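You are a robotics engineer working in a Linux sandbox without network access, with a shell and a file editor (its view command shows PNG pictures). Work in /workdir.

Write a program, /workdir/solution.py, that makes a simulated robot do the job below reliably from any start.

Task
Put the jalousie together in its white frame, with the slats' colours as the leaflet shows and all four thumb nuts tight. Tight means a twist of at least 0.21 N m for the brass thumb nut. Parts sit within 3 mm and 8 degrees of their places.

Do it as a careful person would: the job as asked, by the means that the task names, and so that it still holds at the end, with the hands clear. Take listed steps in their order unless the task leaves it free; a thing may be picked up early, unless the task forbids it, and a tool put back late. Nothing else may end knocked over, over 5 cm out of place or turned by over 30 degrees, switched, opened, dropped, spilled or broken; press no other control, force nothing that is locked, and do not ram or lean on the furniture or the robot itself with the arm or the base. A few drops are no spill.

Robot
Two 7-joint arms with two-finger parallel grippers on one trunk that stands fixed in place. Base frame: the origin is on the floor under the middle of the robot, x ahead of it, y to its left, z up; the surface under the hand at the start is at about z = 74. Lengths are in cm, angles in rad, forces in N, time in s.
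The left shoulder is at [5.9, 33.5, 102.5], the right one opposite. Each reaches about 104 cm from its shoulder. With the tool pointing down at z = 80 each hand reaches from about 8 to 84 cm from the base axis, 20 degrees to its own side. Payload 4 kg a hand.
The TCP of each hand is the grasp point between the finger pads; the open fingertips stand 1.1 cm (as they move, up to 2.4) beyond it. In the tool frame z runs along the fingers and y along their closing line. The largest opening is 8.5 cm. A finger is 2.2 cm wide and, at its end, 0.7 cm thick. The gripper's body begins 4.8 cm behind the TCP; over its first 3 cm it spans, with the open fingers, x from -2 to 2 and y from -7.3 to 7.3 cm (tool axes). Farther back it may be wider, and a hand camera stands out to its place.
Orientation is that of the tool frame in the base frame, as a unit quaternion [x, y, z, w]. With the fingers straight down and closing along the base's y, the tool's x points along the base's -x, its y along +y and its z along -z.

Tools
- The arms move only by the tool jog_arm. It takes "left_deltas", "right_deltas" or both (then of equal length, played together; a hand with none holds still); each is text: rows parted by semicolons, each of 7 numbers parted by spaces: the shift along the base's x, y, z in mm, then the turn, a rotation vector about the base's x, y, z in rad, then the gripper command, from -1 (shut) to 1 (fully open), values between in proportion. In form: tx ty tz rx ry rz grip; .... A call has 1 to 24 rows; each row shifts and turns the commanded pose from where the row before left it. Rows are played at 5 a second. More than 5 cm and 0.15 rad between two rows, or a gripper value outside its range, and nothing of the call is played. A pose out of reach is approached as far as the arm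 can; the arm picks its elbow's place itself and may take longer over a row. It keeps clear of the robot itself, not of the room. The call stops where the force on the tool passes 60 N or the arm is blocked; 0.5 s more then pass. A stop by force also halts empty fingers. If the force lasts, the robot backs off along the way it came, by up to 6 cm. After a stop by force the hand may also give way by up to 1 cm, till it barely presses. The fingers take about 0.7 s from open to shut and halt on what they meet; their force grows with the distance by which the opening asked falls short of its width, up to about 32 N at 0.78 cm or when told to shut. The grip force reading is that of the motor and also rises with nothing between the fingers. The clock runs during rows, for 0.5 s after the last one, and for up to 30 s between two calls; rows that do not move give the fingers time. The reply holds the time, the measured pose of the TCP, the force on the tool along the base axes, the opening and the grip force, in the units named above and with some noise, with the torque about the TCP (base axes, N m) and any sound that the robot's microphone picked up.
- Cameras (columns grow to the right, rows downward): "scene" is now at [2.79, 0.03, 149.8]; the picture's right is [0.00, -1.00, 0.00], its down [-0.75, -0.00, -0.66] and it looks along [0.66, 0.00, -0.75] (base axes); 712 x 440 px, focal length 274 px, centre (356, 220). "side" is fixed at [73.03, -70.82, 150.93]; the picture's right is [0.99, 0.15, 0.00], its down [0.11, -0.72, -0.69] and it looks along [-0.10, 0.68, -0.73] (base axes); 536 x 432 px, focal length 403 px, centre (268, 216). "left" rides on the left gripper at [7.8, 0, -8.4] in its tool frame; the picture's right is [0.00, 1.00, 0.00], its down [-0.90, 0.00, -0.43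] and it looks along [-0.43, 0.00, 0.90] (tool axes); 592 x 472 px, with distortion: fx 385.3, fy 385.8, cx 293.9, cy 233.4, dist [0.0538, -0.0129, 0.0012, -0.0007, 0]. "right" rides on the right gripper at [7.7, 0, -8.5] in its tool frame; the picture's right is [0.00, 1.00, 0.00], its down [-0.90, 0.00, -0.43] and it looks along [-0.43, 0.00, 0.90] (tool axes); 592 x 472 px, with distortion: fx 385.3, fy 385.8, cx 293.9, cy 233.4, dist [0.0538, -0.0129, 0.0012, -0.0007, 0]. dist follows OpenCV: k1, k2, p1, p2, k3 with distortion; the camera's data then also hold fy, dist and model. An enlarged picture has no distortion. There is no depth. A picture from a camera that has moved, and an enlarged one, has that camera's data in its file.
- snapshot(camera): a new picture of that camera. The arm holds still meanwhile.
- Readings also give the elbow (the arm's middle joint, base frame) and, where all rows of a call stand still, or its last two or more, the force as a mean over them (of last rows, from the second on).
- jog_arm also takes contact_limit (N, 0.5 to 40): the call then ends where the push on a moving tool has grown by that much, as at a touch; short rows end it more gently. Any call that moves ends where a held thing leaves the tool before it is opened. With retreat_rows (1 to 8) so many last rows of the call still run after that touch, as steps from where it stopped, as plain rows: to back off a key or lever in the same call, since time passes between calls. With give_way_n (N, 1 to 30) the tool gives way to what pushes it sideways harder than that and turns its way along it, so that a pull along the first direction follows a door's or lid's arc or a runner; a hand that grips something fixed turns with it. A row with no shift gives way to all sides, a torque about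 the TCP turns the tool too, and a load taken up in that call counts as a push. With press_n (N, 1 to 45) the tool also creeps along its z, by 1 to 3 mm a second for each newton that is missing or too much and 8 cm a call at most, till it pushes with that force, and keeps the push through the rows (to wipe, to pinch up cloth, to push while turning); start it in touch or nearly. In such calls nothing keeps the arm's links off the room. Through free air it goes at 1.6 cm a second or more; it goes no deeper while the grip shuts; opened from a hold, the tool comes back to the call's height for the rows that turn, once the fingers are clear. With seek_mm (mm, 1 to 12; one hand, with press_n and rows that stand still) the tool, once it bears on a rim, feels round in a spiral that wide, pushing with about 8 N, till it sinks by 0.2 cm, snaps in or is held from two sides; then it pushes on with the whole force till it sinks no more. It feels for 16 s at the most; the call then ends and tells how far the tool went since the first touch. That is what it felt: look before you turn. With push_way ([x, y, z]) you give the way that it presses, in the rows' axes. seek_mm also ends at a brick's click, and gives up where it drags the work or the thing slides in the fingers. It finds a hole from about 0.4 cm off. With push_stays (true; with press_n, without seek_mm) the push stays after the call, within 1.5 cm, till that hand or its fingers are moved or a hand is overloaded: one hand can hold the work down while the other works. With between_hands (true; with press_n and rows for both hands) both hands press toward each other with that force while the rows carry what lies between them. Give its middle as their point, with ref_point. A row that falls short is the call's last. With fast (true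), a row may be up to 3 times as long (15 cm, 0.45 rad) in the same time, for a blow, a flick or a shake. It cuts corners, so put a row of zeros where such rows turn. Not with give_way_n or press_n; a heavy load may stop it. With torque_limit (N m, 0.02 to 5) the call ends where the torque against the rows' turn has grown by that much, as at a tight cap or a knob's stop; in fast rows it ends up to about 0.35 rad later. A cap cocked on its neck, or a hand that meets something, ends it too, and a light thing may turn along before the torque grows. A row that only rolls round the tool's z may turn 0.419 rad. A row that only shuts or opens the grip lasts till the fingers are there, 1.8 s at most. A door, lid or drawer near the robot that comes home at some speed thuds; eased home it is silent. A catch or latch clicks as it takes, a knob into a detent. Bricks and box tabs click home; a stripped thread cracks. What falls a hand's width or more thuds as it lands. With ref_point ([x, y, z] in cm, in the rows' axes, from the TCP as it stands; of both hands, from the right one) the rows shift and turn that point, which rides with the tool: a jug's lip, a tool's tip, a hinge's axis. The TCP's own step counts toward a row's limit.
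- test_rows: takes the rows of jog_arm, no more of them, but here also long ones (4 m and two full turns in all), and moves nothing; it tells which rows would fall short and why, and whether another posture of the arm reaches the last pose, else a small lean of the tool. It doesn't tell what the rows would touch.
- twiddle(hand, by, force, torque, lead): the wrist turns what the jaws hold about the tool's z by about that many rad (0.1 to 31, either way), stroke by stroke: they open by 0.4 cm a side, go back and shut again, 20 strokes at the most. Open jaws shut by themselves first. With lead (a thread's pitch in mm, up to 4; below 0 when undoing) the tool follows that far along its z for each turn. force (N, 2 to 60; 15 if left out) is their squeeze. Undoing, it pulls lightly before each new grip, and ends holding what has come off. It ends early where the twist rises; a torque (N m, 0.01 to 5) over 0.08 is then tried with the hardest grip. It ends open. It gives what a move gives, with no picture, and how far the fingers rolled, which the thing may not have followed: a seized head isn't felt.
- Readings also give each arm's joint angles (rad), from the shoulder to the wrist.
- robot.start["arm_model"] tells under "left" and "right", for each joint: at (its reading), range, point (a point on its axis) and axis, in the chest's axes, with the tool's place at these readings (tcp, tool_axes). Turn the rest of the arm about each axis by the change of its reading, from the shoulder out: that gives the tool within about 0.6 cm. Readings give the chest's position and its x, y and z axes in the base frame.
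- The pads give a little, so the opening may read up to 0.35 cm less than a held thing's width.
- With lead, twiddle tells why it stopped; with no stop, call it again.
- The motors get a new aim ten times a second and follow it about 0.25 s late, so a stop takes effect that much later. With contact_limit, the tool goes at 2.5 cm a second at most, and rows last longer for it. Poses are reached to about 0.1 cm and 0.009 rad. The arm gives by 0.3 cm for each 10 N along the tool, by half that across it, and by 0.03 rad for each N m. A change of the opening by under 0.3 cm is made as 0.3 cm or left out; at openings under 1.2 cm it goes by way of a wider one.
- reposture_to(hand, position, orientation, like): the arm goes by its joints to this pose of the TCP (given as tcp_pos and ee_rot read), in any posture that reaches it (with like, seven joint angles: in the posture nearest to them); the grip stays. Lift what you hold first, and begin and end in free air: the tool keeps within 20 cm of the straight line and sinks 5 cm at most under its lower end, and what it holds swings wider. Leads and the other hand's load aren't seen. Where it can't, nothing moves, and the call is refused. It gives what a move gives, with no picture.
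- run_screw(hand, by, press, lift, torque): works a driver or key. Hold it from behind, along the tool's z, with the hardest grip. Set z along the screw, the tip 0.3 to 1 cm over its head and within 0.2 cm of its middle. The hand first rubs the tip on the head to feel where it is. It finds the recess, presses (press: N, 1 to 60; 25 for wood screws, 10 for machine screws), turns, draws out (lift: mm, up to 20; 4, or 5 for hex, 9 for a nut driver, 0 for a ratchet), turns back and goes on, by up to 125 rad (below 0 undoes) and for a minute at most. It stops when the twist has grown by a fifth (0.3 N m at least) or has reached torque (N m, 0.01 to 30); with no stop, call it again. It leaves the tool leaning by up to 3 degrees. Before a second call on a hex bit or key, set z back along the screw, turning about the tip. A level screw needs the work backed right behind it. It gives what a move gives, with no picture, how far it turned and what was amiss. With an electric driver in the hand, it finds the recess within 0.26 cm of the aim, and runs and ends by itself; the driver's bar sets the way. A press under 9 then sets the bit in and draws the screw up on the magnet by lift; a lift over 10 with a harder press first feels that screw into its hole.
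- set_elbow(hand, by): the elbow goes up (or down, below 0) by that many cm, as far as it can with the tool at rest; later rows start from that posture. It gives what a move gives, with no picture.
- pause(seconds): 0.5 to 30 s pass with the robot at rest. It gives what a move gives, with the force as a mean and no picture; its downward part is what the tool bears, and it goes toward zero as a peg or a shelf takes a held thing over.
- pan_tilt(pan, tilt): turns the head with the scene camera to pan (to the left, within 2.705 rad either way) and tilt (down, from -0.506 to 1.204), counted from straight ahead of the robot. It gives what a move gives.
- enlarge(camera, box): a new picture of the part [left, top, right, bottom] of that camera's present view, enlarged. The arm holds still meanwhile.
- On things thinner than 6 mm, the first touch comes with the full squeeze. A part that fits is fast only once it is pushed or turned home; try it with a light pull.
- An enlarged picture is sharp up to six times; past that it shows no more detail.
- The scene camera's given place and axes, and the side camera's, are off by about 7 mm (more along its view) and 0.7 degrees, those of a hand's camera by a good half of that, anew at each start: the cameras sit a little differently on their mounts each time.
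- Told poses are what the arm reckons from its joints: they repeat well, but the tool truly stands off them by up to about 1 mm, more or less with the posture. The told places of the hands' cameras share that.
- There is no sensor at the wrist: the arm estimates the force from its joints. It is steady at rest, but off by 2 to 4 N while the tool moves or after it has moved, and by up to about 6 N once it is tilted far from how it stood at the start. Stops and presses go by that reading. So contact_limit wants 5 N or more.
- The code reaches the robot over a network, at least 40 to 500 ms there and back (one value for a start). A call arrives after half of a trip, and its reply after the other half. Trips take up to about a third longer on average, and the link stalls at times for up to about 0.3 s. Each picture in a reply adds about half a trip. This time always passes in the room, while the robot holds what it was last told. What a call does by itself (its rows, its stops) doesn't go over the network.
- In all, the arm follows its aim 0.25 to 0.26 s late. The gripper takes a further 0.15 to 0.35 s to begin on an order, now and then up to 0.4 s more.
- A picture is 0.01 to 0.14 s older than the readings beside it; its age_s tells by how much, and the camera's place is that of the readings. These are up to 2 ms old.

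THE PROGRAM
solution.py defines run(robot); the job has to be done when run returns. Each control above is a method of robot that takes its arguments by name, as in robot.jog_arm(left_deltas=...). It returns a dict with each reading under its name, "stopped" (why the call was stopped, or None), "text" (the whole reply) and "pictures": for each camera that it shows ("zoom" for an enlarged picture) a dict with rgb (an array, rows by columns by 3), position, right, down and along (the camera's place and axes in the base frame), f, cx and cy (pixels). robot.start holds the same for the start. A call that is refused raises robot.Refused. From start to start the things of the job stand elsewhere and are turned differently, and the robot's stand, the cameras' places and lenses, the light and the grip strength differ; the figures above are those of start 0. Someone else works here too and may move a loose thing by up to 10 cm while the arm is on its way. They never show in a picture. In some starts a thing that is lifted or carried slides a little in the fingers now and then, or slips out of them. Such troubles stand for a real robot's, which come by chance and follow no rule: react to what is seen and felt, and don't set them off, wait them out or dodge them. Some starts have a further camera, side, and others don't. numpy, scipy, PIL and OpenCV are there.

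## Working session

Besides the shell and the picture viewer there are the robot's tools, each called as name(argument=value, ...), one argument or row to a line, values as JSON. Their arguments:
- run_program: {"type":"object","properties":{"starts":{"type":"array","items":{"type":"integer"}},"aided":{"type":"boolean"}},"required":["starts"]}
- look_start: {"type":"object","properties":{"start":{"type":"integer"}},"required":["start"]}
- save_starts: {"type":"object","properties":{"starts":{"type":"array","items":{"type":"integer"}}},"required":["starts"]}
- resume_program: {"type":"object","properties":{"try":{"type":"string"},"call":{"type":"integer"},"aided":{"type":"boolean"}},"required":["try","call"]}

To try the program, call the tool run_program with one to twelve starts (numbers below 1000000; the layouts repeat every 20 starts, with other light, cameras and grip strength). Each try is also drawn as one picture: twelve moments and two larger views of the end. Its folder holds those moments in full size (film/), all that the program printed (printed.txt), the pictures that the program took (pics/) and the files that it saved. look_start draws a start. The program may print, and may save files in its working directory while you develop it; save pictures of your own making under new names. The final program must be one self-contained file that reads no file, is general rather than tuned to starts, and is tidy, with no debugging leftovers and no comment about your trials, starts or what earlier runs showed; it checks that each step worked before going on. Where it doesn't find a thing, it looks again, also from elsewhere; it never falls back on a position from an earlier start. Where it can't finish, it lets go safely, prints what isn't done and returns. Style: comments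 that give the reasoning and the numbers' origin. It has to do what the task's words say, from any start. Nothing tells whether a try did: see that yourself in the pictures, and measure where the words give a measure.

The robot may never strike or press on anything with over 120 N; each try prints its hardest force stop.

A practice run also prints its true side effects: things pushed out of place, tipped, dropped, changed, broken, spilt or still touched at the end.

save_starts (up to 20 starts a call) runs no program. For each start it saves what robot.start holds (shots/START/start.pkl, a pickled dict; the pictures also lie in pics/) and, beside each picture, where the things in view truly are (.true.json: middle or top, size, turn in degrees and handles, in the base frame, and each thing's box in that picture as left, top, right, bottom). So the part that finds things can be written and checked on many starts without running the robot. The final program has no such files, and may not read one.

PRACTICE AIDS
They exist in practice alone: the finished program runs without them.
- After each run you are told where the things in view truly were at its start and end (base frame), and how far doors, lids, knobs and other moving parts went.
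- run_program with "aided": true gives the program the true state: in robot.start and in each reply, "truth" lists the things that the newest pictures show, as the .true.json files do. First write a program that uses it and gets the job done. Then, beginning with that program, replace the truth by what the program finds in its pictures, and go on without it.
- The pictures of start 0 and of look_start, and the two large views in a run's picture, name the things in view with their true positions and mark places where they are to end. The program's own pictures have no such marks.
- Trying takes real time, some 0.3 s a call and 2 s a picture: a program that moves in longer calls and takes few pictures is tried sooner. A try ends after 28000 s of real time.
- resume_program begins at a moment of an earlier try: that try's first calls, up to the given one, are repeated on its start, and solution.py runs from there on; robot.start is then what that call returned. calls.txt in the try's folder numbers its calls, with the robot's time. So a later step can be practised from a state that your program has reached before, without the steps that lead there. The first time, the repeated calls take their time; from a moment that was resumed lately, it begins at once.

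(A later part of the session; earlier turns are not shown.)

```bash
cd /workdir && ls runs | tail -20 && wc -l src/*.py && cat sl.sh lg.sh build.sh && cat dev/wrap.py
```

```text
013_start19
014_start0
014_start1
014_start19
015_start0
015_start1
015_start19
016_start0
016_start10
016_start12
016_start14
016_start19
016_start6
017_start20
017_start32
017_start39
018_start21
018_start28
018_start29
018_start31
  264 src/a_geom.py
  277 src/b_vision.py
  296 src/c_arm.py
  153 src/d_bench.py
  332 src/e_find.py
  509 src/f_job.py
 1831 total
#!/bin/bash
# usage: sl.sh run t0 t1 [width] : compact log between two times
awk -v a=$2 -v b=$3 '$1+0>=a && $1+0<=b && /^ *[0-9]/' /workdir/runs/$1/log.txt | grep -v "${5:-register\|frame_in}" | sed 's/ q \[[^]]*\]//; s/err \[[^]]*\] F/F/; s/  */ /g; s/stopped in row/row/; s/; the commanded.*//; s/the force on the tool changed by as much as was asked/touch/; s/\[ /[/g' | cut -c1-${4:-150}
#!/bin/bash
# usage: lg.sh run-prefix [grep pattern]
for d in /workdir/runs/$1*; do echo "== $d"; grep -E "${2:-STEP|TROUBLE|STOP|SOUND|SWING|CANNOT|NOT ARR|Error|seat|END}" $d/log.txt | cut -c1-${3:-170}; done
#!/bin/bash
# usage: build.sh            -> plain program ; build.sh 'python lines' -> with the dev wrapper
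cd /workdir; cat src/[a-f]_*.py > solution.py
if [ $# -gt 0 ]; then cat dev/wrap.py >> solution.py; echo "$1" >> solution.py; fi
python3 -c "import ast;ast.parse(open('/workdir/solution.py').read())" && wc -l solution.py


# ======================================================================== dev wrapper
import pickle, time, sys, traceback, os, warnings
warnings.filterwarnings('ignore',message='Gimbal')
np.set_printoptions(precision=2, suppress=True, linewidth=200)
LOG=open('log.txt','w'); J=None; NPIC=[0]; FITS=[]; NCALL=[0]
def L(*a):
    print('%6.1f'%(J.link.last['time_s'] if J else 0),*a,file=LOG,flush=True)
def sh(t): return 'None' if t is None else '%s%s'%(t[:3,3].round(2),Rotation.from_matrix(t[:3,:3]).as_euler('xyz',degrees=True).round(1))
def truth(kind,t):
    T=[x for x in (J.link.last.get('truth') or []) if kind in x['name']]
    if not T or t is None: return ''
    x=min(T,key=lambda x:np.linalg.norm(x['centre']-t[:3,3])); return 'TRUE %s yaw %s tilt %s err %s'%(x['centre'],x['yaw'],x['tilt'],t[:3,3]-x['centre'])
def after(cls,name,fn):
    old=getattr(cls,name)
    def new(self,*a,**k):
        t0=time.process_time(); r=old(self,*a,**k); fn(self,r,time.process_time()-t0,*a,**k); return r
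    setattr(cls,name,new)
def _call(s,r,dt,control,**k):
    NCALL[0]+=1
    if control in('snapshot','enlarge'): NPIC[0]+=1
    if r.get('stopped'): L('  STOP',r['stopped'][:110])
    extra=[l for l in r['text'].split('\n') if any(w in l.lower() for w in('sound','heard','microph','thud','crack','click'))]
    if extra: L('  SOUND',extra)
after(Link,'call',_call)
after(View,'__init__',lambda s,r,dt,*a,**k:setattr(s,'n',NPIC[0]))
LASTQ=[None]
def _q(s,r,dt,t):
    LASTQ[0]=(len(FITS),[v.n for v in s.views],np.round(r,2).tolist())
    FITS.append(dict(views=[(v.n,v.pose.copy()) for v in s.views],shape=[k for k in('FRAME','SLAT_SHAPE','BATTEN_SHAPE','NUT_SHAPE') if globals()[k] is s.shape][0],t=t,q=r))
after(Fit,'quality',_q)
after(Finder,'detect',lambda s,r,dt,part,*a,**k:L('  detect',part.kind.name,sh(r),LASTQ[0],'%.1fs'%dt,truth(part.kind.name,r)))
after(Finder,'frame_in',lambda s,r,dt,*a:L('  frame_in',sh(r),LASTQ[0]))
after(Finder,'register',lambda s,r,dt,v,*a:L('  register',step(s.frame,FITS[-1]['t'])*[1,1,1,57.3,57.3,57.3],LASTQ[0]))
after(Finder,'calibrate',lambda s,r,dt:L('CAL',sh(s.frame),{k:sh(m) for k,m in s.mounts.items()},truth('frame',s.frame)))
after(Finder,'read_leaflet',lambda s,r,dt:L('LEAFLET',r))
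after(Finder,'blobs',lambda s,r,dt,v,p:L('  blobs',p.kind.name,v.n,[np.median(b,axis=0).round(0).tolist() for b in r[:8]]))
def _plan(s,r,dt,part,start,*a,**k):
    if start is not part.pose and dt<0.5: return
    L('  plan',part.kind.name,start[:3,3].round(1),'%.1fs'%dt,r and '%s cost %.1f w %.1f grip %s skew %.0f goal %s'%(r.arm.name,r.cost,r.grip.width,sh(r.grip.tool@DOWN),apart(r.skew,np.eye(4))[1],sh(r.goal.poses[0])))
after(Bench,'plan',_plan)
def _feel(s,r,dt,t,**k): L('  feel',s.name,'short %.2f'%r,'err',step(t,s.pose)*[1,1,1,57.3,57.3,57.3],'F',s.reading('ft_force'),'q',s.reading('joint angles').round(1),truth(s.held.kind.name,s.pose@s.grasp) if s.held else '')
after(Arm,'feel',_feel)
after(Arm,'can_follow',lambda s,r,dt,p:r or L('  CANNOT FOLLOW',s.name,sh(s.aim),sh(p[-1]),s.reading('joint angles')))
after(Arm,'swing_to',lambda s,r,dt,t:np.allclose(t,s.home) or L('  SWING',s.name,sh(t),s.reading('joint angles')))
after(Handler,'close_on',lambda s,r,dt,arm,part,plan:L('  held',arm.name,'gap',arm.gap,arm.reading('gripper_force'),truth(part.kind.name,arm.pose@arm.grasp)))
after(Handler,'push_home',lambda s,r,dt,*a:L('  pushed home, felt %.2f'%r))
after(Handler,'check_seat',lambda s,r,dt,*a:L('  seat off %.2f'%r))
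_g=Handler.gauge
def gauge(s,arm):
    b=arm.pose@arm.grasp; r=_g(s,arm); a=arm.pose@arm.grasp; L('  gauge',step(b,a)*[1,1,1,57.3,57.3,57.3],LASTQ[0],truth(arm.held.kind.name,a)); return r
Handler.gauge=gauge
_pl=Arm.play
DROP=None; RNG=np.random.default_rng(0); DROPS=[0]
def play(s,poses,gaps=(),**k):
    fr=sys._getframe(1)
    if DROP and s.held and fr.f_code.co_name=='move' and fr.f_back.f_code.co_name=='travel' and DROPS[0]>0 and RNG.random()<DROP:
        DROPS[0]-=1; n=int(RNG.integers(0,max(1,len(poses)-2))); poses=(list(poses)+[poses[-1]]*4)[:n+4]
        L('  INJECT',s.held.kind.name,s.name,'row',n,sh(poses[min(n+1,len(poses)-1)]@s.grasp))
        return _pl(s,poses+[poses[-1]]*2,[0]*n+[s.width+0.5]*5+[0],**k)
    if fr.f_code.co_name=='screw' and len(poses)==1: L('  creep',step(poses[0],s.pose)*[1,1,1,57.3,57.3,57.3])
    r=_pl(s,poses,gaps,**k)
    if fr.f_code.co_name=='wind':
        if s.gap>2.57 or s.asked==0 or not r or np.abs(s.reading('ft_force')).max()>9: L('  stroke',len(poses),r,'T',s.reading('torque'),'F',s.reading('ft_force'),'gap',s.gap,s.reading('gripper_force'),truth('nut',s.pose)[:46])
    elif len(poses)==3 and all(p is poses[0] for p in poses): L('  still T',s.reading('torque'),'F',s.reading('ft_force'),'gap',s.gap)
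    if not r and 'contact_limit' not in k: L('  NOT ARRIVED',s.name,sh(s.pose),sh(poses[-1]),s.reading('joint angles'),repr(s.link.last['text'][:300]))
    return r
Arm.play=play
after(Finder,'follow_frame',lambda s,r,dt:L('  frame',sh(s.frame),LASTQ[0]))
def dump(name):
    st={k:v for k,v in J.__dict__.items() if k not in('link','left','right','arms')}
    arms=[{k:v for k,v in a.__dict__.items() if k!='link'} for a in J.arms]
    def enc(o):
        if isinstance(o,Part): return dict(o.__dict__,kind=o.kind.name,_t='Part')
        if isinstance(o,Solid): return dict(o.__dict__,_t='Solid')
        if isinstance(o,View): return dict(o.__dict__,cache={},blind=[],image=o.image.astype(np.uint8),_t='View')
        if isinstance(o,list): return [enc(x) for x in o]
        if isinstance(o,dict): return {k:enc(v) for k,v in o.items()}
        return o
    pickle.dump(enc(dict(st=st,arms=arms,call=NCALL[0],last={k:v for k,v in J.link.last.items() if k not in('pictures','arm_model')})),open(name+'.pkl','wb'))
def restore(robot,path):
    def dec(o):
        if isinstance(o,list): return [dec(x) for x in o]
        if isinstance(o,dict) and '_t' in o:
            x=object.__new__(globals()[o.pop('_t')]); x.__dict__.update(o)
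            if isinstance(x,Part): x.kind={'slat':SLAT,'batten':BATTEN,'nut':NUT}[x.kind]
            if isinstance(x,View): x.image=x.image.astype(np.float32)
            return x
        if isinstance(o,dict): return {k:dec(v) for k,v in o.items()}
        return o
    d=dec(pickle.load(open(path,'rb'))); j=object.__new__(Job); j.__dict__.update(d['st']); j.link=Link(robot); j.link.last={**d['last'],**robot.start}
    j.arms=[]
    for a in d['arms']: x=object.__new__(Arm); x.__dict__.update(a); x.link=j.link; j.arms.append(x)
    j.left,j.right=j.arms; NCALL[0]=d['call']; return j
def run(robot):
    global J
    J=restore(robot,RESUME) if RESUME else Job(robot)
    global RNG; RNG=np.random.default_rng(int(abs(robot.start['left_tcp_pos'][0])*1000)+SEED)
    steps=sum(J.stages(),[]); todo=list(range(FIRST,len(steps))) if ONLY is None else ONLY; ok=True
    try:
        if HOOK: HOOK(J,steps)
        for i in todo:
            name,action=steps[i]; dump('s%02d'%i); L('STEP',i,name,'call',NCALL[0]); DROPS[0]=1
            def act():
                try: action()
                except Trouble as e: L('TROUBLE',e); raise
            if not J.attempt(name,act): ok=False; print('FAILED',name)
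        dump('end'); L('END call',NCALL[0]); J.attempt('away',J.stand_down)
    except Exception: L(traceback.format_exc()); print(traceback.format_exc().strip().split("\n")[-1][:200]); ok=False
    pickle.dump(FITS,open('fits.pkl','wb')); print('done' if ok else 'NOT DONE','t',J.link.last['time_s'],'pics',NPIC[0])
SEED=0; RESUME=None; FIRST=0; ONLY=None; HOOK=None
def once(s,n,a):
    a(); return True
after(Finder,'best_of',lambda s,r,dt,part,*a,**k:L('  best_of',part.kind.name,sh(r),LASTQ[0],'%.1fs'%dt,truth(part.kind.name,r)))
```

```bash
cd /workdir && cat src/a_geom.py src/b_vision.py
```

```text
"""Assemble the jalousie: eight slats in the leaflet's colours, two battens, four tight nuts.

Every part is found by fitting its drawn edges to pictures. The white frame is the gauge: it
calibrates the cameras, and a held part is measured against it just before it goes in.
Lengths are in cm, angles in degrees unless named otherwise, poses are 4 x 4 matrices.
"""
import functools
import itertools
from collections import namedtuple

import cv2
import numpy as np
from scipy import ndimage
from scipy.optimize import least_squares
from scipy.spatial.transform import Rotation

# ------------------------------------------------------------------------------------ poses

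UP = np.array([0.0, 0.0, 1.0])
SIGNS = (1, -1)


def pose(place=(0, 0, 0), axes=np.eye(3)):
    result = np.eye(4)
    result[:3, :3], result[:3, 3] = axes, place
    return result


def shift(x=0.0, y=0.0, z=0.0):
    return pose((x, y, z))


def turn(axis, degrees):
    return pose(axes=Rotation.from_euler(axis, degrees, degrees=True).as_matrix())


def inverse(t):
    return np.linalg.inv(t)


def apply(t, points):
    return np.asarray(points) @ t[:3, :3].T + t[:3, 3]


def moved(t, by):
    """The pose t, shifted along the base's axes."""
    return pose(by) @ t


def twist(steps):
    """Poses from rows of (shift, rotation vector in rad)."""
    steps = np.asarray(steps, float)
    flat = steps.reshape(-1, 6)
    result = np.tile(np.eye(4), (len(flat), 1, 1))
    result[:, :3, :3], result[:, :3, 3] = Rotation.from_rotvec(flat[:, 3:]).as_matrix(), flat[:, :3]
    return result.reshape(steps.shape[:-1] + (4, 4))


def step(a, b):
    """Shift and rotation vector (rad) from pose a to pose b, along the base's axes."""
    return np.r_[b[:3, 3] - a[:3, 3], Rotation.from_matrix(b[:3, :3] @ a[:3, :3].T).as_rotvec()]


def stepped(t, by):
    return pose(t[:3, 3] + by[:3], Rotation.from_rotvec(by[3:]).as_matrix() @ t[:3, :3])


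def apart(a, b):
    """Distance and angle between two poses."""
    by = step(a, b)
    return np.linalg.norm(by[:3]), np.degrees(np.linalg.norm(by[3:]))


def unit(v):
    return v / np.maximum(np.linalg.norm(v, axis=-1, keepdims=True), 1e-9)


def angle(a, b):
    return np.degrees(np.arccos(np.clip(unit(a) @ unit(b), -1, 1)))


def upright(t):
    """The pose with its z straight up, and its x on the same bearing."""
    return pose(t[:3, 3]) @ turn("z", np.degrees(np.arctan2(t[1, 0], t[0, 0])))


def tilt_of(t):
    return inverse(upright(t)) @ t


def spread(low, high, gap):
    """Middles of the equal pieces, none longer than gap, between low and high."""
    count = max(1, int(np.ceil(abs(high - low) / gap)))
    return low + (np.arange(count) + 0.5) / count * (high - low)


# ----------------------------------------------------------------------------------- shapes

def box(x, y, z):
    """An upright prism (outline, bottom, top) from three ranges."""
    return np.array([(x[0], y[0]), (x[1], y[0]), (x[1], y[1]), (x[0], y[1])], float), min(z), max(z)


def rod(sides, radius, z, at=(0, 0)):
    around = np.arange(sides) * 2 * np.pi / sides
    return radius * np.c_[np.cos(around), np.sin(around)] + at, min(z), max(z)


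def ring(radius, centre, facing):
    """The rim of a round hole or stud, as marks (from, to, the normal of the face they lie in)."""
    corners = np.c_[rod(12, radius * 1.035, (0, 0))[0], np.zeros(12)] + centre   # 1 / cos 15 deg
    return [(a, b, facing * UP) for a, b in zip(corners, np.roll(corners, -1, 0))]


class Solid:
    """A convex body: the planes that bound it (normal . x <= offset) and a ball around it."""

    def __init__(self, normals, offsets, centre, radius):
        self.normals, self.offsets, self.centre, self.radius = normals, offsets, centre, radius

    def placed(self, t):
        normals = self.normals @ t[:3, :3].T
        return Solid(normals, self.offsets + normals @ t[:3, 3], apply(t, self.centre), self.radius)

    def distance(self, points):
        """Never more than the true distance; below zero inside."""
        return (points @ self.normals.T - self.offsets).max(-1)

    def entry(self, origin, way, shrink=0.0):
        """The multiple of way at which a ray from origin enters the body; inf if it misses."""
        room = self.offsets - shrink - origin @ self.normals.T
        rate = way @ self.normals.T
        cross = room / np.where(np.abs(rate) < 1e-9, 1e-9, rate)
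        first = np.where(rate <= -1e-9, cross, 0).max(-1)
        last = np.where(rate > -1e-9, cross, np.inf).min(-1)
        return np.where(first < last, first, np.inf)


class Shape:
    """A thing made of prisms, with sample points on its edges and faces, gap apart."""

    def __init__(self, prisms, marks=(), gap=0.5, drawn=True):
        self.solids, self.corners, lines, patches = [], np.empty((0, 3)), [], []
        for outline, bottom, top in prisms:
            low, high = (np.c_[outline, np.full(len(outline), z)] for z in (bottom, top))
            corners = np.vstack([low, high])
            centre = corners.mean(0)
            out = unit(np.cross(np.roll(low, -1, 0) - low, UP))
            out *= np.sign(out[0] @ (low[0] - centre))
            solid = Solid(np.vstack([out, UP, -UP]), np.r_[(out * low).sum(1), top, -bottom],
                          centre, np.linalg.norm(corners - centre, axis=1).max())
            self.solids.append(solid)
            self.corners = np.vstack([self.corners, corners])
            for i in range(len(outline)):
                j = (i + 1) % len(outline)
                if drawn:       # the uprights of a round prism show only where they outline it
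                    lines += [(low[i], low[j], out[i], -UP, True), (high[i], high[j], out[i], UP, True),
                              (low[i], high[i], out[i], out[i - 1], len(outline) <= 6)]
                grid = itertools.product(spread(0, 1, 1.5 * gap / np.linalg.norm(low[j] - low[i])),
                                         spread(0, top - bottom, 1.5 * gap))
                patches.append(([low[i] + s * (low[j] - low[i]) + h * UP for s, h in grid], out[i],
                                np.linalg.norm(low[j] - low[i]) * (top - bottom)))
            grid = np.array(list(itertools.product(*(spread(c.min(), c.max(), 1.5 * gap) for c in outline.T))))
            grid = grid[((grid @ out[:, :2].T) < solid.offsets[:-2]).all(1)]
            area = cv2.contourArea(outline.astype(np.float32))
            patches += [(np.c_[grid, np.full(len(grid), z)], n, area) for z, n in ((bottom, -UP), (top, UP))]
        lines += [(np.array(a, float), np.array(b, float), n, n, True) for a, b, n in marks]
        samples = []
        for a, b, one, other, sharp in lines:
            along = spread(0, 1, gap / np.linalg.norm(b - a))
            samples += [(a + s * (b - a), (b - a) / len(along), one, other, sharp) for s in along]
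        if samples:
            self.edge, self.piece, self.one, self.other, self.sharp = map(np.array, zip(*samples))
        self.face, self.facing, self.area = map(np.array, zip(*(
            (p, n, area / len(points)) for points, n, area in patches for p in points)))
        self.skin = np.vstack([self.corners, self.face] + ([self.edge] if drawn else []))

    def placed(self, t):
        return [solid.placed(t) for solid in self.solids]

    def unhidden(self, points, eyes):
        """For each eye, the points that the thing's own bulk doesn't hide."""
        free = np.ones((len(eyes), len(points)), bool)
        for solid in self.solids if len(self.solids) > 1 else ():
            free &= solid.entry(points, eyes[:, None] - points, shrink=0.02) > 1
        return free

    def edges_seen(self, eyes):
        way = unit(eyes[:, None] - self.edge)
        one, other = (way * self.one).sum(-1), (way * self.other).sum(-1)
        # An edge between two faces is skipped where one of them is a mere sliver (under 7 deg).
        outline = (one > 0) != (other > 0)
        return (outline | (self.sharp & (np.minimum(one, other) > 0.12))) & self.unhidden(self.edge, eyes)

    def faces_seen(self, eyes):
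        """For each eye, the area that each face sample shows to it."""
        facing = (unit(eyes[:, None] - self.face) * self.facing).sum(-1)
        return np.maximum(facing, 0) * self.area * self.unhidden(self.face, eyes)


class Bored(Shape):
    """A shape with a bore along z. The rim at its far end, seen through it, tells much about the tilt."""

    def __init__(self, prisms, radius, half_length, gap):
        super().__init__(prisms, [m for e in SIGNS for m in ring(radius, (0, 0, e * half_length), e)], gap)
        self.radius, self.rims = radius, np.linalg.norm(self.edge[:, :2], axis=1) < 1.1 * radius

    def edges_seen(self, eyes):
        way = eyes[:, None] - self.edge
        at_near_end = self.edge + way * (-2 * self.edge[:, 2] / (way[..., 2] + 1e-9))[..., None]
        through = (np.linalg.norm(at_near_end[..., :2], axis=-1) < self.radius) & (way[..., 2] * self.edge[:, 2] < 0)
        return super().edges_seen(eyes) | (self.rims & through)


# The kit's dimensions, measured in hand-camera pictures. The frame's origin is the middle of its
# top face; x runs along the slats (away from the robot), y along the battens (to the left).
FRAME_HEIGHT = 4.28
SLOT_LEAN = 35                                  # from upright; the slots run down to the left
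SLOT_MOUTHS = [-10.8 + 2.7 * k for k in range(8)]   # from the right, the leaflet's order of work
STUD_X, STUD_Y, STUD_TOP = 7.4, 12.4, 2.32


def frame_marks():
    """The frame's clear edges: the rims of its top, the slots and the studs' ends."""
    marks, run = [], np.tan(np.radians(SLOT_LEAN))
    for s in SIGNS:
        marks += [((s * 8.8, -11, 0), (s * 8.8, 11, 0), UP),
                  ((-5.5, s * 13.7, -0.08), (5.5, s * 13.7, -0.08), UP),
                  ((-5.5, s * 11.5, -0.08), (5.5, s * 11.5, -0.08), UP)]
        for y in SLOT_MOUTHS:
            marks += [((s * 6.73, y - 0.25, 0), (s * 6.73, y + 0.25, 0), UP),
                      ((s * 5.85, y + 0.7, 0), (s * 5.85, y + 2.0, 0), UP)]
            for side in (y - 0.44, y + 0.44):
                marks += [((s * 6.0, side, 0), (s * 6.6, side, 0), UP),
                          ((s * 5.85, side + 0.6 * run, -0.6), (s * 5.85, side + 2.2 * run, -2.2), (-s, 0, 0))]
        for e in SIGNS:
            marks += ring(0.32, (s * STUD_X, e * STUD_Y, STUD_TOP), 1)
    return marks


FRAME_PRISMS = [prism for s in SIGNS for prism in (
    box((s * 5.85, s * 8.8), (-13.7, 13.7), (-FRAME_HEIGHT, 0)),
    box((-5.85, 5.85), (s * 11.5, s * 13.7), (-FRAME_HEIGHT, -0.08)),
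    *(rod(8, 0.42, (0, STUD_TOP), (s * STUD_X, e * STUD_Y)) for e in SIGNS))]
FRAME = Shape(FRAME_PRISMS, frame_marks(), gap=0.3, drawn=False)
FRAME_OUTLINE = Shape(FRAME_PRISMS, [m for m in frame_marks() if abs(m[1][0] - m[0][0]) + abs(m[1][1] - m[0][1]) > 1.2
                                     and m[0][2] > -0.1], gap=1.5, drawn=False)
# Slat and batten: x is the length, z the width of a slat and the thickness of a batten.
SLAT_SHAPE = Shape([box((-6.6, 6.6), (-0.3, 0.3), (-2.0, 2.0))], gap=0.5)
BATTEN_SHAPE = Shape([box((-13.7, 13.7), (-1.4, 1.4), (-0.5, 0.5))],
                     [m for s in SIGNS for e in SIGNS for m in ring(0.5, (s * STUD_Y, 0, e * 0.5), e)], gap=0.7)
# A nut is a hexagon (2.5 across its flats, which face y) on a round collar; z is its axis.
NUT_SHAPE = Bored([rod(6, 1.443, (-0.2, 0.9)), rod(12, 0.85, (-0.9, -0.2))], 0.44, 0.9, gap=0.3)

# The wooden fixtures are mere obstacles: the frame's corner brackets, the slats' rack and the
# battens' tray, each from the point of the table under the middle of what it holds.
BRACKETS = Shape([prism for s in SIGNS for e in SIGNS for prism in (
    box((s * 3.9, s * 10.2), (e * 13.7, e * 15.1), (0, 1.3)),
    box((s * 8.8, s * 10.2), (e * 9.8, e * 13.7), (0, 1.3)))], gap=9, drawn=False)
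RACK = Shape([box((-7.5, 7.5), (-11, 11), (0, 0.8))]
             + [box((s * 4.0, s * 5.5), (-10.9, 10.9), (0.8, 2.0)) for s in SIGNS], gap=9, drawn=False)
TRAY = Shape([box((-9.9, 9.9), (-13.5, 5.4), (0, 0.8))]
             + [box((s * 6.5, s * 7.5), (-5.1, 5.1), (0.8, 1.8)) for s in SIGNS], gap=9, drawn=False)
IN_RACK, ON_TRAY = 2.8, 2.3     # height of a waiting slat's and batten's middle over the table


# ----------------------------------------------------------------------------------- vision

FAR = 1000.0        # the depth of a pixel that shows no known solid


class View:
    """A picture with its camera. mount corrects the told place, in the camera's own axes."""

    def __init__(self, picture, mount=np.eye(4), blind=()):
        u, _, v = np.linalg.svd(np.c_[picture["right"], picture["down"], picture["along"]])
        self.told = pose(picture["position"], u @ v)
        self.pose = self.told @ mount
        self.focal = np.array([picture["f"], picture.get("fy") or picture["f"]], float)
        self.centre = np.array([picture["cx"], picture["cy"]]) - 0.5    # pixel corner to middle
        self.dist = picture.get("dist")
        self.image = cv2.GaussianBlur(picture["rgb"].astype(np.float32), (0, 0), 0.8)
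        self.height, self.width = self.image.shape[:2]
        self.blind = list(blind)        # the robot's own solids, as they stood for this picture
        self.cache = {}

    @property
    def eye(self):
        return self.pose[:3, 3]

    def project(self, points):
        """Pixels and depths of points."""
        local = (points - self.eye) @ self.pose[:3, :3]
        depth = np.maximum(local[..., 2], 0.01)
        x, y = local[..., 0] / depth, local[..., 1] / depth
        if self.dist is not None:
            k1, k2, p1, p2, k3 = self.dist
            r2 = np.minimum(x * x + y * y, 1.5)     # the polynomial holds inside the picture only
            gain = 1 + r2 * (k1 + r2 * (k2 + r2 * k3))
            x, y = (x * gain + 2 * p1 * x * y + p2 * (r2 + 2 * x * x),
                    y * gain + 2 * p2 * x * y + p1 * (r2 + 2 * y * y))
        return np.stack([x, y], -1) * self.focal + self.centre, depth

    def rays(self, pixels):
        """Directions through pixels, scaled to unit depth."""
        flat = (np.asarray(pixels, float) - self.centre) / self.focal
        if self.dist is not None:
            flat = cv2.undistortPoints(flat.reshape(-1, 1, 2), np.eye(3), np.array(self.dist)).reshape(flat.shape)
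        return np.concatenate([flat, np.ones_like(flat[..., :1])], -1) @ self.pose[:3, :3].T

    def at_height(self, pixels, z):
        rays = self.rays(pixels)
        return self.eye + rays * ((z - self.eye[2]) / rays[..., 2:])

    def index(self, pixels):
        """Rows and columns of pixels, and which of them lie in the picture."""
        u, v = pixels[..., 0], pixels[..., 1]
        inside = (u > 2) & (u < self.width - 3) & (v > 2) & (v < self.height - 3)
        return np.where(inside, v + 0.5, 0).astype(int), np.where(inside, u + 0.5, 0).astype(int), inside

    def scale(self, point):
        """Pixels to the cm at a point."""
        return self.focal[0] / np.linalg.norm(point - self.eye)

    def depths(self, solids):
        """The depth of the nearest solid at each pixel, worked out at every third one and widened."""
        rays = self.rays(np.stack(np.meshgrid(np.arange(1, self.width + 2, 3), np.arange(1, self.height + 2, 3)), -1))
        ways, depth = unit(rays), np.full(rays.shape[:2], FAR, np.float32)
        for solid in solids:
            to = solid.centre - self.eye
            near = ways @ to >= np.sqrt(to @ to - solid.radius ** 2) if to @ to > solid.radius ** 2 else depth > 0
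            if solid.distance(self.eye) > 0:
                depth[near] = np.minimum(depth[near], solid.entry(self.eye, rays[near]))
        return cv2.erode(depth, np.ones((3, 3))).repeat(3, 0).repeat(3, 1)[:self.height, :self.width]

    def tint(self, colour):
        """From -1 to 1: how surely each pixel has the colour. The rules hold at any exposure."""
        if colour not in self.cache:
            r, g, b = np.moveaxis(self.image, -1, 0) + 4
            if colour == "teal":        # red is 0.2 to 0.7 of green in teal, over 0.8 of it in the table
                sure = np.minimum((0.68 - r / g) / 0.12, (b / g - 0.66) / 0.14)
            elif colour == "white":     # no hue, and lighter than the picture's middle grey
                grey = self.image.mean(-1)
                sure = np.minimum((0.25 - np.abs(r - b) / g) / 0.06, (grey / np.median(grey) - 1.0) / 0.15)
            else:                       # blue is 0.55 red - 18 in the wood, 0.4 red - 40 in paint and brass
                red = np.maximum(r, g / 0.8)    # as it would be if it weren't clipped
                sure = np.minimum((np.maximum(0.5 * red - 33, 0.03 * red + 5) - b) / 10, (0.24 - np.abs(g / r - 0.77)) / 0.05)
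            self.cache[colour] = np.clip(sure, -1, 1)
        return self.cache[colour]

    def may_be(self, colour):
        """The pixels that aren't clearly of another colour. Shade and glare leave little but the hue."""
        r, g, b = np.moveaxis(self.image, -1, 0) + 4
        return {"teal": r < 0.8 * g, "yellow": (b < 0.8 * r) & (g < 1.05 * r), "white": np.abs(r - b) < 0.3 * g}[colour]

    def edge_maps(self, reach):
        """For 8 directions of an edge's normal: from 0 to 1, whether one lies within reach pixels."""
        if "edges" not in self.cache:
            gx, gy = (cv2.Sobel(self.image, -1, *order, scale=1 / 8) for order in ((1, 0), (0, 1)))
            split = ((gx * gx - gy * gy) + 2j * gx * gy).mean(-1)
            power = np.abs(split)       # half strength at 3 grey levels a pixel, thrice the grain
            self.cache["edges"] = [(power / (power + 9) * np.maximum(np.cos(np.angle(split) - k * np.pi / 4), 0) ** 2)
                                   .astype(np.float32) for k in range(8)]
        disc = cv2.getStructuringElement(cv2.MORPH_ELLIPSE, (2 * int(reach / 2) + 1,) * 2)
        return np.array([cv2.GaussianBlur(cv2.dilate(m, disc), (0, 0), max(reach / 2, 0.5)) for m in self.cache["edges"]])

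    def find_edges(self, points, pieces, reach):
        """Across each drawn edge sample, the nearest strong edge: its pixel, normal, and if found."""
        start = self.project(points)[0]
        along = unit(self.project(points + 0.1 * pieces)[0] - start)
        normal = along[:, ::-1] * (-1, 1)
        offsets = np.arange(-np.ceil(reach) - 1, np.ceil(reach) + 1.1, 0.5)
        profile = 0
        for side in (-1.5, 0, 1.5):     # three lines side by side calm the grain
            grid = (start[:, None] + offsets[:, None] * normal[:, None] + side * along[:, None]).astype(np.float32)
            profile = profile + cv2.remap(self.image, grid[..., 0], grid[..., 1], cv2.INTER_LINEAR) / 3
        slope = np.sqrt(((profile[:, 2:] - profile[:, :-2]) ** 2).mean(-1))
        before, peak, after = slope[:, :-2], slope[:, 1:-1], slope[:, 2:]
        merit = ((peak >= before) & (peak > after) & (peak > 2)) * np.minimum(peak, 12) / (1 + (offsets[2:-2] / reach) ** 2)
        best = np.arange(len(points)), merit.argmax(1)
        bend = np.minimum(before[best] - 2 * peak[best] + after[best], -1e-6)
        found = offsets[2:-2][best[1]] + 0.25 * (before[best] - after[best]) / bend
        return start + found[:, None] * normal, normal, merit[best] > 0


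class Fit:
    """Matches one shape to some views. solids may hide it; twins are those of its own colour."""

    def __init__(self, views, shape, colour, solids=(), twins=()):
        self.views, self.shape, self.colour = views, shape, colour
        self.depths = [view.depths(list(solids) + view.blind) for view in views]
        # Colour that a twin accounts for is no sign of this thing.
        self.tints = [np.minimum(view.tint(colour), view.depths(twins) == FAR) for view in views]

    def look_up(self, view, depths, points):
        """Pixels of points, their rows and columns, and which of them are in plain sight."""
        pixels, depth = view.project(points)
        rows, columns, inside = view.index(pixels)
        return pixels, rows, columns, inside & (depth < depths[rows, columns] - 0.1)

    def score(self, poses, maps):
        """How well each pose (families x members) explains edges and colour; about 1 at best."""
        shape, total = self.shape, 0
        axes, places = poses[..., :3, :3].swapaxes(-1, -2), poses[..., None, :3, 3]
        for view, depths, (edges, tint) in zip(self.views, self.depths, maps):
            eyes = np.einsum("nij,nj->ni", axes[:, 0], view.eye - places[:, 0, 0])
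            seen, areas = shape.edges_seen(eyes), shape.faces_seen(eyes)
            some = seen.any(0)
            points = shape.edge[some] @ axes + places
            pixels, rows, columns, free = self.look_up(view, depths, points)
            way = view.project(points[:, :1] + shape.piece[some] @ axes[:, :1])[0] - pixels[:, :1]
            bins = np.round(np.arctan2(way[..., 1], way[..., 0]) * 8 / np.pi + 4).astype(int) % 8
            length = np.linalg.norm(way, axis=-1) / view.scale(places[0, 0, 0]) * seen[:, None, some]
            # A hidden sample counts nothing; one in sight gains only above a third of a full edge.
            total = total + (free * length * (edges[bins, rows, columns] - 0.35)).sum(-1) / self.outline
            some = areas.any(0)
            _, rows, columns, free = self.look_up(view, depths, shape.face[some] @ axes + places)
            total = total + (free * areas[:, None, some] * tint[rows, columns]).sum(-1) / shape.area.sum() * 2
        return total / len(self.views)

    @property
    def outline(self):
        return np.linalg.norm(self.shape.piece, axis=1).sum() / 2

    def maps(self, reach, near):
        """Edge and colour maps that forgive an error of reach cm at the point near."""
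        pixels = [min(reach * view.scale(near), 24) for view in self.views]
        return [(view.edge_maps(n), cv2.GaussianBlur(tint, (0, 0), max(n / 2, 0.5)))
                for view, tint, n in zip(self.views, self.tints, pixels)]

    def search(self, seeds, reach, level=False, keep=24):
        """Climb from the best seeds (families x members, reach cm apart); poses, the best first.

        With level, the thing only slides and swivels as on a table.
        """
        random = np.random.default_rng(0)
        near = seeds[..., :3, 3].mean((0, 1))
        maps = self.maps(reach, near)
        chunks = np.array_split(seeds, min(len(seeds), 1 + seeds[..., 0, 0].size // 3000))
        scores = np.concatenate([self.score(chunk, maps) for chunk in chunks])
        poses = self.distinct(seeds.reshape(-1, 4, 4), scores.ravel(), reach, keep)
        # A turn's step is sized to move the farthest corner as much as a shift's does.
        levers = np.array([np.linalg.norm(np.delete(self.shape.corners, k, 1), axis=1).max() for k in range(3)])
        sizes = np.r_[1, 1, 0, 0, 0, 1 / levers.max()] if level else np.r_[1, 1, 1, 1 / levers]
        while reach > 0.06:
            for _ in range(3):
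                steps = random.normal(size=(len(poses), 32, 6)) * sizes * reach * 0.5
                steps[:, 0] = 0
                if level:
                    steps = (steps.reshape(len(poses), -1, 3) @ poses[:, :3, :3]).reshape(steps.shape)
                tries = poses[:, None] @ twist(steps)
                scores = self.score(tries, maps)
                poses, scores = tries[np.arange(len(poses)), scores.argmax(1)], scores.max(1)
            reach *= 0.6
            poses, maps = self.distinct(poses, scores, reach, keep), self.maps(reach, near)
        return poses

    def distinct(self, poses, scores, gap, count):
        """The best poses, leaving out those that put the shape where a better one does."""
        kept, clouds = [], np.empty((0,) + self.shape.corners.shape)
        for i in np.argsort(-scores)[:40 * count]:
            corners = apply(poses[i], self.shape.corners)
            if not (np.linalg.norm(clouds[:, :, None] - corners, axis=-1).min(-1).max(-1) < gap).any():
                kept.append(poses[i])
                clouds = np.concatenate([clouds, corners[None]])
                if len(kept) == count:
                    break
        return np.array(kept)

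    def matches(self, t, reach):
        """For each view: the edge samples in sight, and where the picture has their edges."""
        for view, depths in zip(self.views, self.depths):
            points = apply(t, self.shape.edge)
            use = self.shape.edges_seen(apply(inverse(t), view.eye)[None])[0] & self.look_up(view, depths, points)[3]
            if use.any():
                yield view, self.shape.edge[use], *view.find_edges(
                    points[use], self.shape.piece[use] @ t[:3, :3].T, max(1.2, reach * view.scale(t[:3, 3])))

    def adjust(self, guess, slack, level=False, reaches=(0.2, 0.12, 0.07, 0.04)):
        """Least squares on the edges. slack: how far the guess may be off, in three shifts and three
        turns, along the thing's own axes or, with level, along the base's."""
        sizes = np.r_[slack[:3], np.radians(slack[3:])]

        def place(x):
            return stepped(guess, x * sizes) if level else guess @ twist(x * sizes)

        def misses(x):
            gaps = self.gaps(place(x), matches)
            # Cauchy's loss at half a pixel: a wrong edge hardly pulls. The slack acts as a prior.
            return np.r_[np.sign(gaps) * np.sqrt(np.log1p((gaps / 0.5) ** 2)), x]

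        best = np.zeros(6)
        for reach in reaches:
            matches = list(self.matches(place(best), reach))
            best = least_squares(misses, best, max_nfev=15).x
        return place(best)

    def in_jaws(self, tool, grasp):
        """The pose of a thing that was gripped at grasp: it can only have slid and swung along the pads."""
        across = np.abs(grasp[1, :3]) > 0.4
        slack = np.r_[np.where(across, 0.1, 0.2), np.where(across, 2.0, 0.4)]
        slides = [shift(x, 0, z) for x in np.arange(-1.2, 1.3, 0.3) for z in np.arange(-0.3, 1.3, 0.3)]
        swings = np.arange(-24, 25, 3)
        pads = shift(z=1.5)
        seeds = np.array([[tool @ slide @ pads @ turn("y", a) @ inverse(pads) @ grasp for slide in slides] for a in swings])
        near = (tool @ grasp)[:3, 3]
        scores = self.score(seeds, self.maps(0.25, near))
        starts = seeds[np.arange(len(swings)), scores.argmax(1)][scores.max(1) > scores.max() - 0.08]
        found = np.array([self.adjust(t, slack) for t in (tool @ grasp, *starts)])
        # The fingers shade the colours, so the edges decide. A slide has to explain them a little better.
        scores = self.score(found[:, None], [(edges, 0 * tint) for edges, tint in self.maps(0.04, near)])[:, 0]
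        best = found[(scores - np.array([apart(t, tool @ grasp) for t in found]) @ (0.03, 0.002)).argmax()]
        if len(self.views) == 1:    # blur makes a thing seem up to 2 mm nearer or farther
            ray = unit(near - self.views[0].eye)
            best = moved(best, -np.clip((best[:3, 3] - near) @ ray, -0.2, 0.2) * ray)
        return best

    @staticmethod
    def gaps(t, matches):
        return np.concatenate([[]] + [((view.project(apply(t, points))[0] - found) * normal).sum(1)[ok]
                                      for view, points, found, normal, ok in matches])

    def quality(self, t):
        """The shares of edge samples in sight that meet an edge, and of face samples that may have the colour."""
        met = drawn = shown = tinted = 0
        for match in self.matches(t, 0.06):
            met += (np.abs(self.gaps(t, [match])) < max(1.0, 0.05 * match[0].scale(t[:3, 3]))).sum()
            drawn += len(match[1])
        for view, depths in zip(self.views, self.depths):
            _, rows, columns, free = self.look_up(view, depths, apply(t, self.shape.face))
            areas = self.shape.faces_seen(apply(inverse(t), view.eye)[None])[0] * free
            shown, tinted = shown + areas.sum(), tinted + areas @ view.may_be(self.colour)[rows, columns]
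        # The floors keep a thing that is all but out of sight from passing.
        return met / max(drawn, 0.1 * len(self.shape.edge)), tinted / max(shown, 0.01 * self.shape.area.sum())


def grid_of(t, reach_x, reach_y, gap, yaws=(0,)):
    """Seeds round the pose t: one family for each yaw, its members shifted over a level grid."""
    shifts = [(x, y, 0, 0, 0, 0) for x in spread(-reach_x, reach_x, gap) for y in spread(-reach_y, reach_y, gap)]
    shifts.sort(key=np.linalg.norm)
    return np.array([twist(shifts) @ stepped(t, np.r_[0, 0, 0, 0, 0, np.radians(yaw)]) for yaw in yaws])
```

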